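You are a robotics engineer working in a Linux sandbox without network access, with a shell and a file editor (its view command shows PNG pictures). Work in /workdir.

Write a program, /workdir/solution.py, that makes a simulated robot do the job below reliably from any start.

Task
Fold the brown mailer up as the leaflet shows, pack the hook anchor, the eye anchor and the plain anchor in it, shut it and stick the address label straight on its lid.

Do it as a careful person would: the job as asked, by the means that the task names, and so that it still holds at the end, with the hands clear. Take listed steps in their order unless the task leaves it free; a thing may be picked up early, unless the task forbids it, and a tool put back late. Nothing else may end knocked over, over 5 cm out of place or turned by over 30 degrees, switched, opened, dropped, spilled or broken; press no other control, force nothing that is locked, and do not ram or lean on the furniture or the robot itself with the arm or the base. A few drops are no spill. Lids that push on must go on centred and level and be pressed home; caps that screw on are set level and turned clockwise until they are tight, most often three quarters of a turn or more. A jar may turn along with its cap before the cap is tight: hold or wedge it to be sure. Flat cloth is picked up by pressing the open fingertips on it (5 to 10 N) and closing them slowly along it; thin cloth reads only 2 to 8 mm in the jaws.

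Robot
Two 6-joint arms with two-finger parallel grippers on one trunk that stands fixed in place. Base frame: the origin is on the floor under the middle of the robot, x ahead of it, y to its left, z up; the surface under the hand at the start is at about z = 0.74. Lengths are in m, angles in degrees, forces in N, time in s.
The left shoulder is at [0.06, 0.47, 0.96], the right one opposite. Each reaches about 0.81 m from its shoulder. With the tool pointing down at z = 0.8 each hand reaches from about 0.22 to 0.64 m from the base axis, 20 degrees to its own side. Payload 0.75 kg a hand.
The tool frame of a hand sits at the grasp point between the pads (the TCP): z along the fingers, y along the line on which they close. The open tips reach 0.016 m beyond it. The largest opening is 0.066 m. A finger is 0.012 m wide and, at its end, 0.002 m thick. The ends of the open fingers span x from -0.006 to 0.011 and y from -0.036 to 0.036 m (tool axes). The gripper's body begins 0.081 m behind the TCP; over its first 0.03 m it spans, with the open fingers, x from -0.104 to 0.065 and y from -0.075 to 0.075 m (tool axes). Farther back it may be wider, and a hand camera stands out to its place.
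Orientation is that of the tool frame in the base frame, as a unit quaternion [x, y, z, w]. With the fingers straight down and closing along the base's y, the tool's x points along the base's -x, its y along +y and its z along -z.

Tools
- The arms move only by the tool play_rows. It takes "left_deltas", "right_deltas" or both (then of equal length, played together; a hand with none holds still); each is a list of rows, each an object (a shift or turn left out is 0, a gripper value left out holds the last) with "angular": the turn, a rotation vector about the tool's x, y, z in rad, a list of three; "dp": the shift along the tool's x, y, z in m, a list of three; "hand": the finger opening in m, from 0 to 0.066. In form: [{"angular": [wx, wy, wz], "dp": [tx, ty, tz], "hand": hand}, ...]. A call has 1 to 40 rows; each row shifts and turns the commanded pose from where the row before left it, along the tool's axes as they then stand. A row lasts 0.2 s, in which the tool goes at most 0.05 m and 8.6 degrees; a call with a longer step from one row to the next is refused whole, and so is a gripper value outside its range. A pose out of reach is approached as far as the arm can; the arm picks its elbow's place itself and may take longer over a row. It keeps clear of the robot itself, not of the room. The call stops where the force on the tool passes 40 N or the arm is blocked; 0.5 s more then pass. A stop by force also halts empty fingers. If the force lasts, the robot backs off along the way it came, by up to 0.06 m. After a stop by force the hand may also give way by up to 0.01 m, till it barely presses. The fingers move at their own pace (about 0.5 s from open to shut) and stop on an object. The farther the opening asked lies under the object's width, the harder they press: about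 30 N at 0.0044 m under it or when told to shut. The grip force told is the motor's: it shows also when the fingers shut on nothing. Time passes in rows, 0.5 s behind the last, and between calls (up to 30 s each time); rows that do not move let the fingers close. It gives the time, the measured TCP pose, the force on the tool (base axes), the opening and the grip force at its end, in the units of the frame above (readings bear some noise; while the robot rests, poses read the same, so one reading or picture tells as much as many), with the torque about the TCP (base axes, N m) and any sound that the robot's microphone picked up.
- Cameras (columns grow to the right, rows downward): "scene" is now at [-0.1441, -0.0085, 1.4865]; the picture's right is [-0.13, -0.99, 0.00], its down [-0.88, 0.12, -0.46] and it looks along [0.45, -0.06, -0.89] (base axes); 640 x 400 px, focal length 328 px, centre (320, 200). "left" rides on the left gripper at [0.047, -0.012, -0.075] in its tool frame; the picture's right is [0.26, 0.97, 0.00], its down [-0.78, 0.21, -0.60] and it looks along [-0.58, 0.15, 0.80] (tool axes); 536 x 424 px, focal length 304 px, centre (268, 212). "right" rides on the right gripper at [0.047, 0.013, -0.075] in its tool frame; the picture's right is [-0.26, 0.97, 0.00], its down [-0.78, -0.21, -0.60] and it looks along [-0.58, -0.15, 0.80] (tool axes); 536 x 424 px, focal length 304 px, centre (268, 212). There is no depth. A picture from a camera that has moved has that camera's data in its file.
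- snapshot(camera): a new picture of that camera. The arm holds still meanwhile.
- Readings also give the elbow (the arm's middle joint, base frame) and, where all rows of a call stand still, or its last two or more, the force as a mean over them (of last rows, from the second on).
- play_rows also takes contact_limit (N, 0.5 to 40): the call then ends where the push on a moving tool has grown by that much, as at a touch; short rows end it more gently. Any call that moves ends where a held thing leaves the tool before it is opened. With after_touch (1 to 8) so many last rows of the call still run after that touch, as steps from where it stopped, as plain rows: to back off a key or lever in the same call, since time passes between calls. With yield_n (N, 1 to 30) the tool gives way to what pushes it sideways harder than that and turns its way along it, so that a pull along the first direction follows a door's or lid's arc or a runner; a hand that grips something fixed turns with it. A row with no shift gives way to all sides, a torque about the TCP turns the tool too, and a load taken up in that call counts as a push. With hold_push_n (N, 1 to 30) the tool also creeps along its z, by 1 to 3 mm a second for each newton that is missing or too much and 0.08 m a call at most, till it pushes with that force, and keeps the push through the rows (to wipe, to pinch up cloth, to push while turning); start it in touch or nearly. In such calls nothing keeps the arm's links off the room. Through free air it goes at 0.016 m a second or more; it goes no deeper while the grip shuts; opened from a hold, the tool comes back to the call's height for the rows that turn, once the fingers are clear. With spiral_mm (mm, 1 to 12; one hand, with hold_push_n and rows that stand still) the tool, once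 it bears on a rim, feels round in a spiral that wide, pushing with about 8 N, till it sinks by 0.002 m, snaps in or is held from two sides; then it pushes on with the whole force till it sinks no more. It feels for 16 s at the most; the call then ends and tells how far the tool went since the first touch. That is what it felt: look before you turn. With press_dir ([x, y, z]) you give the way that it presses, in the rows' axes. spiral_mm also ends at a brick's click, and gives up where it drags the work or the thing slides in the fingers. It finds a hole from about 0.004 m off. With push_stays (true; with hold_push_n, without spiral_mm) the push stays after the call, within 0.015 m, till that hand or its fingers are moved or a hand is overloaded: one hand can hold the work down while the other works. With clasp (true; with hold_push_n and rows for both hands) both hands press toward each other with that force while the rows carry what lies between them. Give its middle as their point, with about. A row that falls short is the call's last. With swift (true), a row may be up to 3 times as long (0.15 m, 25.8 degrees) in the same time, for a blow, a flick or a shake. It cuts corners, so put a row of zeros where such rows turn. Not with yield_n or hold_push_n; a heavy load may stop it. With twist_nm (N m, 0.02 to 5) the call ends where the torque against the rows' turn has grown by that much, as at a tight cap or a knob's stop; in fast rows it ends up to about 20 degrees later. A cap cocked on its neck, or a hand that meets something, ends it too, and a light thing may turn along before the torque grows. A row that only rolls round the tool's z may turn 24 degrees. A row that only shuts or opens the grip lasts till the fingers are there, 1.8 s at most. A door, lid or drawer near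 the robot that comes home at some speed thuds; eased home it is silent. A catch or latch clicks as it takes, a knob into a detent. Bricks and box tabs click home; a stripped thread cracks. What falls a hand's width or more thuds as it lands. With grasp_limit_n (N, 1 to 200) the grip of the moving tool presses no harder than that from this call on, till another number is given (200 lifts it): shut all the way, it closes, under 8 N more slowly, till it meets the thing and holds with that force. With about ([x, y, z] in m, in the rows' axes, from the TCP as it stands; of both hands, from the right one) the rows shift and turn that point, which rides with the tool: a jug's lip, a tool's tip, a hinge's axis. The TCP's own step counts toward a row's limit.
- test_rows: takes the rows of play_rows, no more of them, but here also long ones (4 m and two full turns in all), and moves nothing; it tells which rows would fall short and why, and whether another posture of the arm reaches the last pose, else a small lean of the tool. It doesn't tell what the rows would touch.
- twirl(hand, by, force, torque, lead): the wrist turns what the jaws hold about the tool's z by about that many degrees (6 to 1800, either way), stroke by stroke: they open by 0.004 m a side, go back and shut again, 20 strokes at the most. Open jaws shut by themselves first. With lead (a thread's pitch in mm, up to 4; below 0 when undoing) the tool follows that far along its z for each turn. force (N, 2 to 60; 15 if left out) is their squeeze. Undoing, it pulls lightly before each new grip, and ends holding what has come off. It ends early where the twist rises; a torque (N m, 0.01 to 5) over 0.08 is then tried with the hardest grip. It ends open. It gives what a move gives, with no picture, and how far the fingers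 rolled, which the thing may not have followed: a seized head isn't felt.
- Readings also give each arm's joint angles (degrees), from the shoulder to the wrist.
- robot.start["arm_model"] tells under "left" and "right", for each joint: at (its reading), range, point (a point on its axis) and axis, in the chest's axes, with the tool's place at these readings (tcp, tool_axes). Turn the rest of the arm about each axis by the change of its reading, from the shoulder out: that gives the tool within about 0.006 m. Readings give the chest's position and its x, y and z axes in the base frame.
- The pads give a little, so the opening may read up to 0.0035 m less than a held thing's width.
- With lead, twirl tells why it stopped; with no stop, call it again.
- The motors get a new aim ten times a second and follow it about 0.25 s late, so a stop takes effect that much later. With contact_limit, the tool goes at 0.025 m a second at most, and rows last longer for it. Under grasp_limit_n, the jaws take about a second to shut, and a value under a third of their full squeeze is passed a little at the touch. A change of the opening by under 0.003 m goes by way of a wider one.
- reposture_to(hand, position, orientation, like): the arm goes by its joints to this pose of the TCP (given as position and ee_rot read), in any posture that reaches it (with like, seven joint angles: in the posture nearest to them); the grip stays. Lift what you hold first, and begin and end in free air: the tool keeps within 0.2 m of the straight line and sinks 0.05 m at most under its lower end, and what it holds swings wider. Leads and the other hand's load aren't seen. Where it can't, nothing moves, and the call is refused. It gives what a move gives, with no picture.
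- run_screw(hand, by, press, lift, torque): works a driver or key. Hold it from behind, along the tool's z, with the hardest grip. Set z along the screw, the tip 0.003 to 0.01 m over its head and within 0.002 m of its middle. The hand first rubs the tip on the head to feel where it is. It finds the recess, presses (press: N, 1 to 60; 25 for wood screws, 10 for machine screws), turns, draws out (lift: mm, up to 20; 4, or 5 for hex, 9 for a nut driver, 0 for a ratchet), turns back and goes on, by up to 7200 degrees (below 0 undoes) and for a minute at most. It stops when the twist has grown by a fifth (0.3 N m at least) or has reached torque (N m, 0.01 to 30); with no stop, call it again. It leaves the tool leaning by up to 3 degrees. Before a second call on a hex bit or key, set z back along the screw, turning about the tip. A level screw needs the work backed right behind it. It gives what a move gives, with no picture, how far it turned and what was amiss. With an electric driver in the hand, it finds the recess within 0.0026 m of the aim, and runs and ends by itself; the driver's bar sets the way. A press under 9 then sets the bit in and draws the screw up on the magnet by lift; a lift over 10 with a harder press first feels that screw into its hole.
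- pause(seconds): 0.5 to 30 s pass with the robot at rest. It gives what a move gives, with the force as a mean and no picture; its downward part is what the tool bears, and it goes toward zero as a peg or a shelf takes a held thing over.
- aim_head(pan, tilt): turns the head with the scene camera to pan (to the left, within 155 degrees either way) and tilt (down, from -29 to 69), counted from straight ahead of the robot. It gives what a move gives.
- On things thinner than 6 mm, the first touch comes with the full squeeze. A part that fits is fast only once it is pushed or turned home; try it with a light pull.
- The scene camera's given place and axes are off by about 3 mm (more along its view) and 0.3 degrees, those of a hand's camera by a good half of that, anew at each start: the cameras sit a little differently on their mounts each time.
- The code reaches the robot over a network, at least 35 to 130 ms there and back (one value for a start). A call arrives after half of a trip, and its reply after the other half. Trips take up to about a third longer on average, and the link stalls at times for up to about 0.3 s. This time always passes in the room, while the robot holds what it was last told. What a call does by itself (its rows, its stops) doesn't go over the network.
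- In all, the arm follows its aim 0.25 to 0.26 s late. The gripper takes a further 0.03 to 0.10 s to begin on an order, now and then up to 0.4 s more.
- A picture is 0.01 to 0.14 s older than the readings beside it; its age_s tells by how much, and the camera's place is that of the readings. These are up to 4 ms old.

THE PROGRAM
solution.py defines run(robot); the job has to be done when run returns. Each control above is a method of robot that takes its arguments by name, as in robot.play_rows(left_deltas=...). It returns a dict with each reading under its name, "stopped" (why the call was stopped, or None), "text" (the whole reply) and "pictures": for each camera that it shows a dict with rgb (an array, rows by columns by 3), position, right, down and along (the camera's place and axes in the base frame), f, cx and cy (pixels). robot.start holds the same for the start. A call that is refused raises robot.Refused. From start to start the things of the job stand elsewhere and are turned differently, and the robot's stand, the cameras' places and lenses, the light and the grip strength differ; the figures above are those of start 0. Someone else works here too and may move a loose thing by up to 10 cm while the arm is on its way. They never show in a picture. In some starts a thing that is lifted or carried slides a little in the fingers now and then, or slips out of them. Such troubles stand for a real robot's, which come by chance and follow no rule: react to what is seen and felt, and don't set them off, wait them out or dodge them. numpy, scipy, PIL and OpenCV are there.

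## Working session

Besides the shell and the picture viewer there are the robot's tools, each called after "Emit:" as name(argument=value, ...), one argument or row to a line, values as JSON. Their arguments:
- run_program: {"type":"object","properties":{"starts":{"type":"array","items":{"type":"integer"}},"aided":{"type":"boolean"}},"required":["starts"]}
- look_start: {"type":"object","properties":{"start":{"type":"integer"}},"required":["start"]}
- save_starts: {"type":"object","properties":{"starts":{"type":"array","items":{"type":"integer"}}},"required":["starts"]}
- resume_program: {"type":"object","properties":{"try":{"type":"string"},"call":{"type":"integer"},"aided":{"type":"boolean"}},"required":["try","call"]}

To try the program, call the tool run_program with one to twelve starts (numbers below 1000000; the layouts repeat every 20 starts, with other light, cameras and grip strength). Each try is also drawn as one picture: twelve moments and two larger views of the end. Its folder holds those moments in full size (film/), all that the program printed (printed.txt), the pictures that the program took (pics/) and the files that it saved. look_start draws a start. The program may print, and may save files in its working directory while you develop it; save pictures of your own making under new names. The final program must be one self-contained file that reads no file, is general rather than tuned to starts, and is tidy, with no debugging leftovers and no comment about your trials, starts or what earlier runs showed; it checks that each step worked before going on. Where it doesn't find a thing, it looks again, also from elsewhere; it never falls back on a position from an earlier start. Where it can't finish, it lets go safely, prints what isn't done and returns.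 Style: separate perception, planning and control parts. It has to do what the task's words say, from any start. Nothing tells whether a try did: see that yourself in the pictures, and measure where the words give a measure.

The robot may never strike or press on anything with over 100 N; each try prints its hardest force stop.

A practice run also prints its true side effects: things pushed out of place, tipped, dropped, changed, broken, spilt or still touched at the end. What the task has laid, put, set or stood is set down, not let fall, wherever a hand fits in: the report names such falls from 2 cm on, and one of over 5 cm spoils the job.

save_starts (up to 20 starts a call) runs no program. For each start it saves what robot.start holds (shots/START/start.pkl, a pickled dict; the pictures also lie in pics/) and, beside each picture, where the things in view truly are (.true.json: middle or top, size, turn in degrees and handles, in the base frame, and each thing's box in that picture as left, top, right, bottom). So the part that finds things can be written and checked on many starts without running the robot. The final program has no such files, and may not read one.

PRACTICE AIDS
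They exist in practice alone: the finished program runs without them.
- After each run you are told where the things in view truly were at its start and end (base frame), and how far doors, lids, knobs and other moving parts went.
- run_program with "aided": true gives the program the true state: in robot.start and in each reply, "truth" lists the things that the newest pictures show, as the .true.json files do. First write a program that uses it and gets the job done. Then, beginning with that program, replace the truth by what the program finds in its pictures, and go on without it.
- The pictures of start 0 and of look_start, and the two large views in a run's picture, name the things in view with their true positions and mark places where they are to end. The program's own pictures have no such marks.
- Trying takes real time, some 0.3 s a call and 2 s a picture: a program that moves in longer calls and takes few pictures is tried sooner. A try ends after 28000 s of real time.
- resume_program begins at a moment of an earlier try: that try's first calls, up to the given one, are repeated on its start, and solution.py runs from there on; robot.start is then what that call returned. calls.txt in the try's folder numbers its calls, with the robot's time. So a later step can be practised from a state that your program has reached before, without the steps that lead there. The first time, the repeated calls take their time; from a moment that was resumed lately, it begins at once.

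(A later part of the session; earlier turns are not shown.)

```bash
cd /workdir; for d in runs/069*; do echo "== ${d#*start}"; sed -n '/shut the lid t=/,/stick the label on t=/p' $d/printed.txt | grep -E 'forced|Trying|(work|hover) shut_lid' | grep -vE 'hover.*r\((4|5|-[12])[0-9],-(1[45]|19|20)[0-9]|hover shut_lid:[0-9]+ l' | sed -E 's/ shut_lid:[0-9]+//; s/F=8[0-9]~? //; s/ B=[0-9]+~?//; s/ tilt0//; s/ F\([^)]*\)//; s/^[0-9]+ +//' | cut -c1-100 | head -${N:-14} | awk 'NR<=7 || /forced/ || f{print} /forced/{f=1}'; done
```

```text
== 200
work l(-18,112,41) e(-2.5,16.9,-20.4) w0.3 T=61 box(-3,1,1)
work r(-14,-11,100) e(-0.8,3.9,5.1) w49.1 Lid=46 T=115 box(-2,3,-0)
hover r(-15,-14,95) e(-1.2,1.1,-0.0) w49.5 Lid=49 T=116
work r(-19,-15,86) e(-1.0,0.1,2.0) w50.3 Lid=58 T=110 box(3,2,-0)
work r(-22,-15,75) e(0.2,-0.4,-0.1) w50.8 Lid=67 T=106 box(3,2,-0)
work r(-30,-17,80) e(2.9,-2.1,1.5) w49.9 Lid=70 T=100 box(2,1,-1)
work r(-45,-20,58) e(0.1,-5.2,-2.6) w65.8 Lid=91 T=88 box(0,0,-1)
== 203
work l(-17,99,59) e(-2.4,3.2,-2.3) w0.1 T=61 box(2,-1,1)
   forced miss
work r(-30,-17,107) e(1.5,-2.2,2.7) w51.0 Lid=50 T=91 box(3,2,-0)
hover r(-30,-17,105) e(1.0,-1.6,1.6) w50.4 Lid=50 T=91
work r(-37,-15,92) e(-0.2,0.3,1.2) w50.5 Lid=60 T=88 box(3,2,-0)
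work r(-43,-14,80) e(-1.2,0.8,-1.3) w50.5 Lid=68 T=81 box(3,2,-1)
work r(-37,-11,78) e(-4.3,4.2,-0.6) w49.6 Lid=74 T=71 box(3,2,-0)
work r(-42,-13,65) e(2.6,1.7,4.3) w65.8 Lid=85 T=37 box(3,2,-0)
Trying to shut the lid: the lid sprang back.
work l(-14,98,62) e(1.1,2.5,0.6) w0.0 T=52 box(2,1,-1) tilt2
work r(-13,-13,99) e(1.0,1.6,4.6) w51.0 Lid=68 T=80 box(16,5,6)
hover r(-13,-14,98) e(0.5,0.9,3.7) w50.7 Lid=68 T=77
work r(-17,-16,83) e(0.2,-1.4,-1.4) w50.5 Lid=78 T=73 box(16,5,7)
work r(-21,-17,77) e(2.0,-1.7,1.9) w50.3 Lid=82 T=62 box(16,5,7)
== 213
== 214
work l(-17,95,61) e(-2.0,-0.3,-0.8) w0.0 T=62 box(2,-1,-1)
work r(-15,-9,99) e(-1.2,5.6,4.5) w50.4 Lid=46 T=114 box(3,-1,-1)
hover r(-13,-11,98) e(0.8,4.2,3.5) w51.0 Lid=45 T=116
work r(-18,-12,88) e(0.0,3.4,3.4) w50.6 Lid=54 T=116 box(3,-1,-1)
work r(-22,-12,76) e(0.5,2.7,1.0) w50.9 Lid=64 T=113 box(3,-1,-1)
work r(-26,-13,81) e(6.2,2.2,3.0) w50.9 Lid=67 T=100 box(3,-1,-1)
work r(-38,-21,58) e(6.8,-5.8,-2.8) w65.9 Lid=91 T=88 box(1,-1,-1)
== 218
work l(-19,110,44) e(-4.4,14.5,-17.3) w0.0 T=61 box(1,3,1)
   forced miss
work r(-27,-13,108) e(3.9,2.0,4.2) w50.4 Lid=47 T=96 box(-1,5,0)
hover r(-29,-13,106) e(2.1,2.0,1.9) w50.4 Lid=49 T=95
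work r(-38,-14,90) e(-1.9,1.4,-0.6) w50.3 Lid=61 T=89 box(-2,5,0)
work r(-44,-14,80) e(-2.9,1.4,-1.5) w50.1 Lid=68 T=81 box(-2,5,0)
work r(-34,-13,79) e(-1.1,2.2,0.6) w49.7 Lid=73 T=63 box(8,6,0)
work r(-41,-16,65) e(3.3,-0.8,4.1) w66.0 Lid=85 T=37 box(7,6,0)
Trying to shut the lid: the lid sprang back.
work l(-20,111,44) e(-4.6,15.0,-17.8) w0.0 T=49 box(-0,3,0)
work r(-16,-15,91) e(-2.1,0.2,-3.3) w50.0 Lid=70 T=65 box(20,6,5)
hover r(-14,-15,95) e(-0.8,0.5,-0.1) w50.0 Lid=68 T=65
work r(-16,-15,85) e(1.5,-0.2,0.9) w50.3 Lid=73 T=65 box(24,7,7)
work r(-21,-14,78) e(1.6,1.1,2.7) w50.3 Lid=75 T=65 box(24,7,7)
== 401
work l(-20,110,46) e(-5.3,14.1,-15.5) w0.0 T=62 box(6,3,1)
work r(-17,-16,99) e(-3.1,-0.6,4.0) w50.2 Lid=49 T=112 box(8,3,0)
hover r(-14,-15,94) e(-0.3,-0.2,-0.4) w50.4 Lid=50 T=116
work r(-16,-16,85) e(2.1,-0.5,0.5) w49.8 Lid=59 T=116 box(11,3,0)
work r(-20,-16,75) e(2.5,-1.0,-0.7) w50.8 Lid=68 T=110 box(12,4,0)
work r(-28,-17,78) e(4.1,-1.7,0.2) w50.0 Lid=72 T=100 box(10,3,-1)
work r(-44,-20,59) e(0.2,-4.7,-1.7) w66.0 Lid=91 T=88 box(9,3,-1)
== 405
work l(-14,96,63) e(1.3,0.9,1.2) w0.0 T=61 box(1,1,0) tilt1
work r(-16,-12,101) e(-2.2,3.1,6.6) w50.6 Lid=47 T=110 box(1,2,0)
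hover r(-15,-12,97) e(-1.0,3.3,2.3) w50.8 Lid=49 T=114
work r(-18,-13,86) e(-0.3,1.9,1.9) w50.8 Lid=57 T=115 box(1,2,0)
work r(-21,-13,78) e(1.5,1.8,2.4) w51.5 Lid=64 T=113 box(1,2,0)
work r(-27,-14,81) e(5.5,0.6,3.2) w50.8 Lid=68 T=98 box(1,2,0)
work r(-38,-21,59) e(6.2,-5.8,-2.4) w65.8 Lid=92 T=88 box(1,2,0)
== 406
work l(-20,109,46) e(-5.4,13.5,-16.0) w0.1 T=61 box(6,1,0)
work r(-16,-12,101) e(-2.1,2.6,5.7) w50.3 Lid=45 T=114 box(6,2,0)
hover r(-15,-13,98) e(-1.8,1.6,3.2) w50.4 Lid=46 T=116
work r(-18,-14,85) e(-0.0,1.2,1.3) w50.5 Lid=56 T=116 box(7,2,0)
work r(-21,-14,77) e(1.3,1.0,1.1) w50.7 Lid=63 T=115 box(7,2,0)
work r(-27,-14,81) e(5.9,1.0,2.8) w50.8 Lid=66 T=102 box(6,1,0)
work r(-39,-19,58) e(5.7,-4.3,-2.9) w65.9 Lid=91 T=88 box(4,-1,0)
== 410
== 411
work l(-21,110,43) e(-5.7,14.1,-18.3) w0.1 T=62 box(5,1,0)
   forced miss
work r(-26,-14,108) e(5.8,1.1,3.8) w50.6 Lid=45 T=100 box(4,0,0)
hover r(-27,-14,107) e(4.5,1.1,2.9) w50.7 Lid=46 T=100
work r(-38,-15,89) e(-1.2,0.4,-1.7) w50.4 Lid=61 T=91 box(4,0,0)
work r(-43,-14,79) e(-1.8,0.8,-3.2) w50.1 Lid=68 T=83 box(4,0,0)
work r(-37,-13,82) e(-4.7,2.4,3.5) w50.0 Lid=71 T=62 box(12,-1,0)
work r(-46,-14,66) e(-1.5,0.6,5.1) w66.2 Lid=85 T=45 box(12,-1,0)
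Trying to shut the lid: the lid sprang back.
work l(-15,97,63) e(-0.1,1.1,1.3) w0.0 T=50 box(4,1,0) tilt1
work r(-21,-10,100) e(-7.4,4.7,4.9) w50.5 Lid=66 T=94 box(6,-2,1)
hover r(-19,-11,99) e(-5.7,4.4,4.0) w51.2 Lid=70 T=90
work r(-17,-13,89) e(1.1,2.3,5.2) w50.7 Lid=70 T=89 box(15,1,5)
work r(-19,-9,86) e(3.8,6.0,10.3) w50.4 Lid=70 T=91 box(15,1,5)
== 412
work l(-18,94,63) e(-3.3,-1.4,1.1) w0.0 T=61 box(3,0,0)
work r(-17,-14,101) e(-3.5,0.5,6.2) w50.7 Lid=47 T=110 box(3,2,0)
hover r(-13,-14,96) e(0.3,1.1,1.7) w50.6 Lid=48 T=116
work r(-17,-14,86) e(0.7,0.8,1.3) w51.0 Lid=56 T=116 box(3,2,0)
work r(-21,-15,76) e(1.4,0.4,0.6) w51.3 Lid=64 T=114 box(3,2,0)
work r(-25,-14,80) e(7.1,1.3,2.1) w52.0 Lid=68 T=101 box(3,2,0)
work r(-38,-19,59) e(6.4,-4.1,-1.7) w66.1 Lid=91 T=88 box(3,2,0)
== 415
work l(-21,108,42) e(-6.3,13.0,-19.4) w0.0 T=62 box(5,-1,1)
   forced miss
work r(-27,-15,107) e(4.7,-0.3,2.7) w50.5 Lid=46 T=104 box(-0,-3,-1)
hover r(-28,-16,105) e(2.8,-0.6,1.2) w50.8 Lid=47 T=102
work r(-38,-14,90) e(-1.2,0.7,-0.4) w50.2 Lid=59 T=95 box(-0,-3,-1)
work r(-45,-13,81) e(-3.2,1.8,-0.5) w50.1 Lid=67 T=86 box(-0,-3,-1)
work r(-35,-11,80) e(-2.8,4.4,1.4) w49.8 Lid=73 T=66 box(10,-1,-1)
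work r(-43,-13,66) e(2.1,1.7,5.2) w66.1 Lid=85 T=40 box(9,-2,-1)
Trying to shut the lid: the lid sprang back.
work l(-18,112,42) e(-3.3,16.8,-19.6) w0.0 T=50 box(3,-1,-0)
work r(-16,-17,91) e(-2.2,-2.3,-3.9) w50.1 Lid=68 T=68 box(25,3,5)
hover r(-14,-15,95) e(-0.7,0.0,-0.2) w50.1 Lid=66 T=68
work r(-17,-15,85) e(1.1,0.1,0.5) w50.0 Lid=72 T=68 box(28,4,5)
work r(-21,-13,77) e(1.5,1.5,1.8) w50.0 Lid=74 T=68 box(28,4,5)
```

```bash
cd /workdir; ls; ls src; wc -l src/*; cat mk.sh; cat pr.sh; cat /tmp/ed1.py
```

```text
__pycache__
dev
mk.sh
mont.py
old
pics
pr.sh
runs
shots
solution.py
src
start0
v
a_geom.py
b_percept.py
b_things.py
b_watch.py
c_control.py
c_plan.py
d_hands.py
e_job.py
z_dev.py
   318 src/a_geom.py
   516 src/b_percept.py
   129 src/b_things.py
    91 src/b_watch.py
   227 src/c_control.py
   638 src/c_plan.py
   107 src/d_hands.py
   492 src/e_job.py
   188 src/z_dev.py
  2706 total
#!/bin/bash
# usage: mk.sh "RESUME" "UNTIL"   |   mk.sh final
cd /workdir
cat src/a_geom.py src/b_percept.py src/b_things.py src/b_watch.py src/c_plan.py src/c_control.py src/d_hands.py src/e_job.py > solution.py
if [ "$1" != final ]; then cat src/z_dev.py >> solution.py; echo "RESUME=${1:-None}; UNTIL=${2:-None}; $3" >> solution.py; fi
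python3 -m py_compile solution.py && wc -l solution.py
#!/bin/bash
# pr.sh run [grep pattern]
for d in /workdir/runs/$1*; do echo "=== $d"; grep -v '^ *$' $d/printed.txt | grep -E "${2:-.}" | cut -c1-${3:-200}; done
import re
def sub(f,a,b,n=1):
    p=f'/workdir/src/{f}.py'; s=open(p).read()
    assert s.count(a)==n,(f,a[:60],s.count(a))
    open(p,'w').write(s.replace(a,b))
def between(f,a,b,new):
    p=f'/workdir/src/{f}.py'; s=open(p).read()
    i=s.index(a); j=s.index(b,i) if b else len(s)
    open(p,'w').write(s[:i]+new+s[j:])
```

```bash
cd /workdir; cat src/e_job.py
```

```text
# ======================================================================================
# The job
# ======================================================================================

class Job:
    """The steps of the job. Each goes by what it finds, so that it can be begun anew."""

    TRIES = 4

    def __init__(self, robot):
        self.arms = Arms(robot)
        self.eyes = Eyes(self.arms)
        self.hands = Hands(self.arms, self.eyes)
        self.belief = self.eyes.belief
        self.rolled = []            # the sides that are locked
        self.picked = set()         # the anchors that have been lifted
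        self.packed = []            # where anchors lie in the mailer, in its frame
        self.is_shut = False
        self.is_laid = False        # whether the label has touched the lid

    def steps(self):
        return [('gauge the arms', self.gauge),
                *[(f'raise the {WALLS[end]} wall', partial(self.raise_wall, end)) for end in WALLS],
                *[(f'{what} on the {HAND[side]}', partial(step, side)) for side in (RIGHT, LEFT)
                  for what, step in (('fold the ears in', self.fold_ears), ('roll the side', self.roll_side))],
                ('seat the sides', self.seat_sides),
                *[(f'pack the {anchor.name} anchor', partial(self.pack, anchor)) for anchor in ANCHORS],
                ('bend the wings', self.bend_wings), ('bend the flap', self.bend_flap),
                ('square the wings', self.square_wings), ('shut the lid', self.shut_lid),
                ('stick the label on', self.stick_label), ('smooth the label', self.smooth_label),
                ('have the lid shut', self.keep_shut), ('have the label straight', self.check_label)]

    def attempt(self, name, step):
        """Does a step, beginning anew where it goes wrong; tells whether it is done."""
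        for _ in range(self.TRIES):
            try:
                self.hands.park()
                self.eyes.survey()
                step()
                return True
            except (Failed, self.arms.robot.Refused) as trouble:
                print(f'Trying to {name}: {trouble}.')
                self.hands.let_go()
        return False

    def angle(self, name):
        return self.hands.angle(name)

    def expect(self, *creases):
        for crease in creases:
            self.belief.expect(*crease)

    def unsettle(self, *names):
        """These creases are about to be worked on; where they end is open till then."""
        self.expect(*[(name, self.belief.angles[name], UNKNOWN) for name in names])

    def gauge(self):
        for plans in zip(*map(plan_views, HAND)):
            x, y, _ = np.clip(self.belief.place.p, (300, -40, 0), (380, 10, 0))
            self.arms.frame = on_table(x, y)
            self.hands.hover(*plans)
            self.hands.look(*plans)

    def bring(self, wish, plans):
        """Slides the mailer to where there is room and reach for the plans."""
        for stroke in range(8):
            here, angles, obstacles = self.belief.place, self.belief.angles, self.eyes.obstacles()
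            site = choose_site(here, wish, angles, plans, obstacles, 4 + 2 * stroke)
            if site is None:
                return
            route = choose_route(here, site, angles, obstacles)
            if self.is_shut:
                presses = {side: Pose(vec(0, side * 95, LID_TOP), astride(side, 25)) for side in HAND}
            elif self.angle('front') < 8:
                presses, route = choose_presses(route, obstacles)
            else:
                presses = {side: Pose(vec(-12, side * 135, CARD), astride(side, 0)) for side in HAND}
            require(len(route) > 1, 'the mailer is out of reach')
            self.slide(route[1:], presses)
        raise Failed('the mailer does not come to its place')

    def slide(self, route, presses):
        def plans():
            place = self.belief.place
            path = [planar(*(place.inv @ pose).p[:2], pose.yaw - place.yaw) for pose in route]
            if self.rolled and not self.is_shut:
                return [plan_carry(self.rolled[0], path)]
            return [plan_drag(side, press, path) for side, press in presses.items()]

        self.hands.hover(*plans())
        self.hands.look(*plans())
        moves = plans()
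        for part in ('near', 'work', 'leave'):
            self.hands.play(part, *moves)
        self.belief.put(route[-1], 8, 4)
        self.hands.park()
        self.eyes.survey()

    def nip(self, plan, crease):
        """Bends a flat edge up far enough for a finger to get under it."""
        for _ in range(3):
            if self.angle(crease) > 7:
                return
            self.hands.approach(plan)
            self.unsettle(crease)
            self.hands.play('work', plan, grasp_limit_n=6)
            held = self.hands.holds(plan.side, 53)
            self.hands.play('leave', plan, grasp_limit_n=200)
            self.expect((crease, 12 if held else 2, 6))
            self.hands.look(plan)
        require(self.angle(crease) > 7, 'the edge did not come up')

    def raise_wall(self, end):
        hands, wall, ear = self.hands, WALLS[end], ('ear', end, RIGHT)
        start = self.angle(wall)
        if start > 75:
            return
        holds = {FRONT: [plan_hold(LEFT, 25, 30, 35, V)],
                 BACK: [plan_hold(LEFT, 5, 20, 20, V), plan_hold(LEFT, -20, 204, 10, V)]}[end]
        if start < 30:
            grasp, swing = plan_ear_scoop(end), plan_wall(end)
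            later = [plan_ear_nip(BACK), plan_ear_scoop(BACK), plan_wall(BACK)] if end == FRONT else []
            self.bring(on_table(340, 15, 5), [*holds, plan_ear_nip(end), grasp, swing, *later])
            if start < 8:
                self.nip(plan_ear_nip(end), ear)
            grasp = plan_ear_scoop(end, self.angle(ear))
        else:
            grasp, swing, holds = plan_ear_pinch(end, start, self.angle(ear)), plan_wall(end, start), holds[-1:]
            self.bring(on_table(340, 15, 5), [*holds, grasp, swing])
        hands.hover(grasp._replace(hover=grasp.hover[:1]))
        hands.hold(holds[0])
        hands.approach(grasp)
        self.unsettle(wall, ear)
        hands.play('work', grasp)
        require(hands.holds(RIGHT, 0.9), 'the ear is not in the fingers')
        hands.play('near', swing, learn=False)
        for hold, next_hold in zip(holds, holds[1:]):
            hands.release(hold)
            hands.hold(next_hold, looking=False)
        hands.play('work', swing)
        self.arms.wait(WALL_WAIT[end])
        hands.play('leave', swing)
        self.expect((wall, 85, 8), (ear, 0, 8), (('ear', end, LEFT), {FRONT: -13, BACK: -1}[end], 4))
        hands.release(holds[-1])
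        hands.look(swing)
        require(self.angle(wall) > 75, 'the wall does not stand')

    def fold_ears(self, side):
        hands, hold, nip = self.hands, plan_side_hold(side), plan_side_nip(side)
        sweeps = {end: plan_ear(end, side) for end in (BACK, FRONT) if self.angle(('ear', end, side)) < 72}
        if not sweeps:
            return
        wish = {RIGHT: on_table(345, 40, 5), LEFT: on_table(355, -90, -5)}[side]
        later = [plan_erect(side), plan_side_scoop(side), plan_side_roll(side)] if not self.rolled else []
        self.bring(wish, [hold, nip, *sweeps.values(), *later])
        self.nip(nip, ('inner', side))
        hands.hold(hold)
        hands.hover(plan_ear_view(side))
        self.eyes.look(side)
        for end, sweep_in in sweeps.items():
            ear = ('ear', end, side)
            hands.hover(sweep_in)
            hands.play('near', sweep_in)
            self.unsettle(ear)
            hands.play('work', sweep_in)
            self.arms.wait(12)
            hands.play('leave', sweep_in)
            self.expect((ear, 88, 10))
            hands.look(sweep_in)
            require(self.angle(ear) > 72, 'an ear sprang back')
        hands.release(hold)

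    def roll_side(self, side):
        hands, hold = self.hands, plan_side_hold(side)
        outer, top, inner = creases = [(name, side) for name in ('outer', 'top', 'inner')]
        nip, scoop = plan_side_nip(side), plan_side_scoop(side)
        erect = [] if self.rolled else [plan_erect(side)]

        def rolling():
            return plan_side_roll(side, *[self.belief.angles[crease] for crease in creases])

        if self.angle(outer) < 84:
            wish = {RIGHT: on_table(345, 40, 5), LEFT: on_table(350, -95, -5)}[side]
            flat = self.angle(outer) < 22
            plans = [nip, scoop, plan_side_roll(side)] if flat else [rolling()]
            self.bring(wish, [hold, *erect, *plans, plan_side_lock(side, 8)])
            if flat:
                self.nip(nip, inner)
            hands.hold(hold)
            for plan in erect:
                hands.hover(plan)
                hands.play('work', plan)
                self.expect(*[(wall, 86, 3) for wall in WALLS.values()])
            if flat:
                hands.approach(scoop)
                self.unsettle(outer)
                hands.play('work', scoop)
                hands.play('leave', scoop)
                self.expect((outer, 39, 10), (inner, 15, 6))
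            hands.hover(plan_side_roll(side))
            self.eyes.look(side)
            require(self.belief.angles[outer] > 22, 'the side did not come up')
            roll = rolling()
            hands.play('near', roll)
            self.expect((outer, 51, 10), (top, 32, 4), (inner, 68, 12))
            self.lock_side(side, roll)
            hands.release(hold)
            self.eyes.look(side)
            require(self.angle(outer) > 84, 'the side did not lock')
        self.expect((outer, 90, 0), (top, 82, 0), (inner, 98, 0), *[(('ear', end, side), 90, 0) for end in WALLS])
        self.rolled.append(side)

    def lock_side(self, side, roll):
        """Rolls a side in, and works its two tabs home by their clicks."""
        arms, hands = self.arms, self.hands
        arms.clicks = 0
        hands.play('work', roll)
        for force in (8, 14, 20) if hands.holds(side, 6, 13) else ():
            lock = plan_side_lock(side, force)
            hands.play('work', lock)
            if arms.clicks >= 2:
                break
            arms.move(side, Way(gap=13, force=0 * Z), *lock.hover)
        if arms.clicks:
            self.expect((('outer', side), 90, 5), (('top', side), 80, 4), (('inner', side), 100, 4))
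        hands.play('leave', plan_side_lock(side, 0) if arms.clicks else roll)

    def lid_tilt(self):
        return self.angle('back') + self.angle('lid') - 90

    def come_to_packing_place(self):
        plans = [*plan_show(), plan_lay(WORLD), plan_tack(), plan_smooth(LABEL_SPOT)]
        if not self.is_shut:
            plans += [*[plan(side, -6) for side in HAND for plan in (plan_wing_bend, plan_wing_squeeze)],
                      *map(plan_seat, HAND), plan_put(ANCHORS[0], -U, LEFT), plan_flap(-6),
                      plan_steady(), plan_lower(-6, 60), plan_tuck(), plan_press()]
        self.bring(on_table(390, -25), plans)

    def seat_sides(self):
        self.come_to_packing_place()
        plans = [plan_seat(side) for side in HAND]
        self.hands.work(*plans)
        require(all(self.arms.at(side).p[2] < LID_TOP + 8 for side in HAND), 'a side stands too high')
        self.hands.play('leave', *plans)
        for side in HAND:
            self.expect((('outer', side), 90, 0), (('top', side), 86, 0), (('inner', side), 94, 0))

    def pack(self, anchor):
        hands = self.hands
        self.come_to_packing_place()
        if anchor.name in self.picked and self.lies_inside(anchor):
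            return
        hands.park()
        pick, put = self.pick(anchor)
        source, self.arms.frame = self.arms.frame, self.belief.place
        try:
            hands.play('hover', put, carrying=True)
            hands.look(put)
            for part in ('near', 'work'):
                hands.play(part, put, carrying=True)
            require(hands.holds(RIGHT, *ANCHOR_WIDTH), 'the anchor has slipped')
        except Failed:
            if hands.holds(RIGHT, *ANCHOR_WIDTH):
                self.put_back(pick, put, source)
            raise
        hands.play('leave', put)
        require(self.lies_inside(anchor), 'the anchor is not in the mailer')

    def pick(self, anchor):
        """Lifts an anchor; gives the plans for picking it and for laying it in."""
        arms, eyes, hands = self.arms, self.eyes, self.hands

        def packing(pose):
            arms.frame = on_table(*pose.p[:2], pose.yaw)
            plans = choose_packing(anchor, arms.frame, pose.p[2] - TABLE, self.belief.place, self.belief.angles)
            require(plans, 'the anchor is out of reach')
            return plans

        pose = eyes.anchor(anchor)
        hands.hover(packing(pose)[0])
        score, pose = find_anchor(eyes.view(RIGHT), anchor, pose, 45)
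        require(score > 0.45, 'the anchor is not where it was')
        pick, put = packing(pose)
        hands.hover(pick)
        hands.play('near', pick)
        height = pose.p[2] - TABLE
        for along in (0, 6, -6, 0):
            pick = plan_pick(pick.hover[0].R, height, along)
            hands.play('work', pick)
            if hands.holds(RIGHT, *ANCHOR_WIDTH):
                self.picked.add(anchor.name)
                hands.play('leave', pick, carrying=True)
                return pick, put
            if hands.holds(RIGHT, -1, ANCHOR_WIDTH[0]):
                height = min(height, 12.5)
        raise Failed('the anchor is not in the fingers')

    def put_back(self, pick, put, source):
        here = self.arms.at(RIGHT)
        self.arms.move(RIGHT, Way(backed(here, max(95 - here.p[2], 0)), speed=10), *put.leave[-2:])
        self.arms.frame = source
        for part in ('hover', 'near', 'work', 'leave'):
            self.hands.play(part, plan_put_back(pick))

    def lies_inside(self, anchor):
        """Looks whether an anchor lies in the mailer, and notes where."""
        peek = plan_peek()
        self.hands.hover(peek)
        self.hands.look(peek)
        place = self.belief.place
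        others = [Block(place @ other.pose, *other[1:]) for other in self.packed]
        score, pose = find_anchor(self.eyes.view(RIGHT), anchor, place @ planar(0, 0, 0, 11), 70, others)
        self.hands.play('leave', peek)
        inside = score > 0.45 and (np.abs(place.inv(pose.p)[:2]) < (WALL_U, WING_V)).all()
        if inside:
            middle = pose @ planar(anchor.length / 2 - GRIP, 0)
            self.packed.append(Block(place.inv @ middle, vec(anchor.length / 2, 6), 30))
        return inside

    def bend_wings(self):
        self.come_to_packing_place()
        self.work_wings(plan_wing_bend, 40, 58)

    def square_wings(self):
        self.work_wings(plan_wing_squeeze, 88, 99)

    def work_wings(self, planner, least, expected):
        """Works on those wings, both at once, that are not yet bent as far as `least`."""
        hands, wings = self.hands, [('wing', side) for side in HAND]
        sides = [side for side in HAND if self.angle(('wing', side)) < least]
        if not sides:
            return
        plans = [planner(side, self.lid_tilt()) for side in sides]
        hands.hover(*plans)
        hands.look(*plans)
        plans = [planner(side, self.lid_tilt()) for side in sides]
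        hands.play('near', *plans)
        self.unsettle(*[('wing', side) for side in sides])
        hands.play('work', *plans)
        hands.play('leave', *plans)
        self.expect(*[(('wing', side), expected, 10) for side in sides], ('lid', self.angle('lid'), 3))
        hands.look(*plans)
        require(min(map(self.angle, wings)) > least, 'a wing sprang back')

    def bend_flap(self):
        if self.angle('flap') > 40:
            return
        self.hands.hover(plan_flap(self.lid_tilt()))
        self.eyes.look(RIGHT)
        plan = plan_flap(self.lid_tilt())
        self.hands.play('near', plan)
        self.unsettle('flap')
        self.hands.play('work', plan)
        self.hands.play('leave', plan)
        self.expect(('flap', 60, 10), ('lid', self.angle('lid'), 3))
        self.hands.look(plan)
        require(self.angle('flap') > 40, 'the flap sprang back')

    def shut_lid(self):
        hands, hold, press = self.hands, plan_steady(), plan_press()
        if self.lid_tilt() < 84:
            hands.hold(hold)
            if self.lid_tilt() < 68:
                self.tuck_flap()
            else:
                hands.approach(press)
            hands.play('work', press)
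            self.arms.wait(10)
            hands.play('leave', press)
            hands.release(hold)
            require(self.lid_is_down(), 'the lid sprang back')
        self.expect(*[(name, 90, 0) for name in ('front', 'back', 'lid', 'flap', ('wing', LEFT), ('wing', RIGHT))])
        self.is_shut = True

    def tuck_flap(self):
        def lowering():
            return plan_lower(self.lid_tilt(), self.angle('flap'))

        self.hands.hover(lowering())
        self.eyes.look(RIGHT)
        lower = lowering()
        self.hands.play('near', lower)
        self.unsettle('lid')
        self.hands.play('work', lower, learn=True)
        for part in ('hover', 'work'):
            self.hands.play(part, plan_tuck())

    def lid_is_down(self):
        """Looks whether the lid is shut, ajar or half open."""
        self.hands.hover(plan_press())
        self.expect(('back', 90, 2))
        self.eyes.look(RIGHT, [('lid', 90, 5), ('flap', 90, 0)], [('lid', 76, 5), ('flap', 92, 3)],
                       [('lid', 53, 8), ('flap', 55, 8)])
        return self.lid_tilt() > 84

    def keep_shut(self):
        self.is_shut = self.lid_is_down()
        self.shut_lid()

    def peel_label(self):
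        arms, eyes, hands, peel = self.arms, self.eyes, self.hands, plan_peel()
        arms.frame = eyes.feeder
        hands.hover(peel)
        place = find_label(eyes.view(LEFT), [eyes.feeder], 30, 18)
        require(place, 'the label is not where it was')
        arms.frame = eyes.feeder = place
        hands.play('near', peel)
        hands.play('work', peel)
        hands.keeping.add(LEFT)
        hands.play('leave', peel)

    def label_in_hand(self):
        """How the label lies off in the left hand's fingers, seen by the right hand's camera."""
        arms, (show, watch) = self.arms, plan_show()
        arms.frame = self.belief.place
        self.hands.hover(watch)
        self.hands.look(watch)
        self.hands.play('hover', show)
        planes = [Pose(arms.arm[LEFT].pose.p, arms.frame.R @ turn(V, LABEL_DIP + dip)) @ planar(LABEL_AHEAD, 0)
                  for dip in (0, -12, 12)]
        view = self.eyes.view(RIGHT)
        for plane in planes:
            place = find_label(view, [plane], 20, 24)
            if place:
                return plane.inv @ place
        self.hands.keeping.clear()
        raise Failed('the label is not in the fingers')

    def label_on_lid(self):
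        """The label's pose on the lid, in the mailer's frame; None if it is not there."""
        watch = plan_show()[1]
        self.hands.hover(watch)
        self.hands.look(watch)
        lid = self.belief.place @ planar(0, 0, 0, LID_TOP + 1)
        place = find_label(self.eyes.view(RIGHT), [lid], 60, 24)
        return place and lid.inv @ place

    def stick_label(self):
        hands, tack = self.hands, plan_tack()
        if LEFT not in hands.keeping:
            if self.is_laid and self.label_on_lid():
                return
            self.come_to_packing_place()
            self.keep_shut()
            self.peel_label()
        lay = plan_lay(self.label_in_hand())
        for part in ('hover', 'near'):
            hands.play(part, lay)
        hands.keeping.clear()
        self.is_laid = True
        hands.play('work', lay)
        hands.hover(tack)
        hands.play('near', tack)
        hands.play('work', tack)
        hands.play('leave', lay)
        hands.play('leave', tack)
        require(self.label_on_lid(), 'the label is not on the lid')

    def smooth_label(self):
        site = self.label_on_lid()
        require(site, 'the label is not on the lid')
        for part in ('hover', 'near', 'work', 'leave'):
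            self.hands.play(part, plan_smooth(site))

    def check_label(self):
        site = self.label_on_lid()
        require(site, 'the label is not on the lid')
        require(abs(site.yaw) < 5, f'the label lies askew by {abs(site.yaw):.0f} degrees')

    def withdraw(self):
        """Leaves both hands empty and clear of the work."""
        try:
            if self.hands.keeping:
                self.arms.frame = self.eyes.feeder
                for part in ('hover', 'near', 'work', 'leave'):
                    self.hands.play(part, plan_unpeel())
                self.hands.keeping.clear()
            self.hands.park()
        except (Failed, self.arms.robot.Refused) as trouble:
            print(f'Trying to withdraw: {trouble}.')


def run(robot):
    job = Job(robot)
    steps_left = job.steps()
    while steps_left and job.attempt(*steps_left[0]):
        steps_left.pop(0)
    if steps_left:
        print('Not done:', '; '.join(name for name, _ in steps_left))
    job.withdraw()
```

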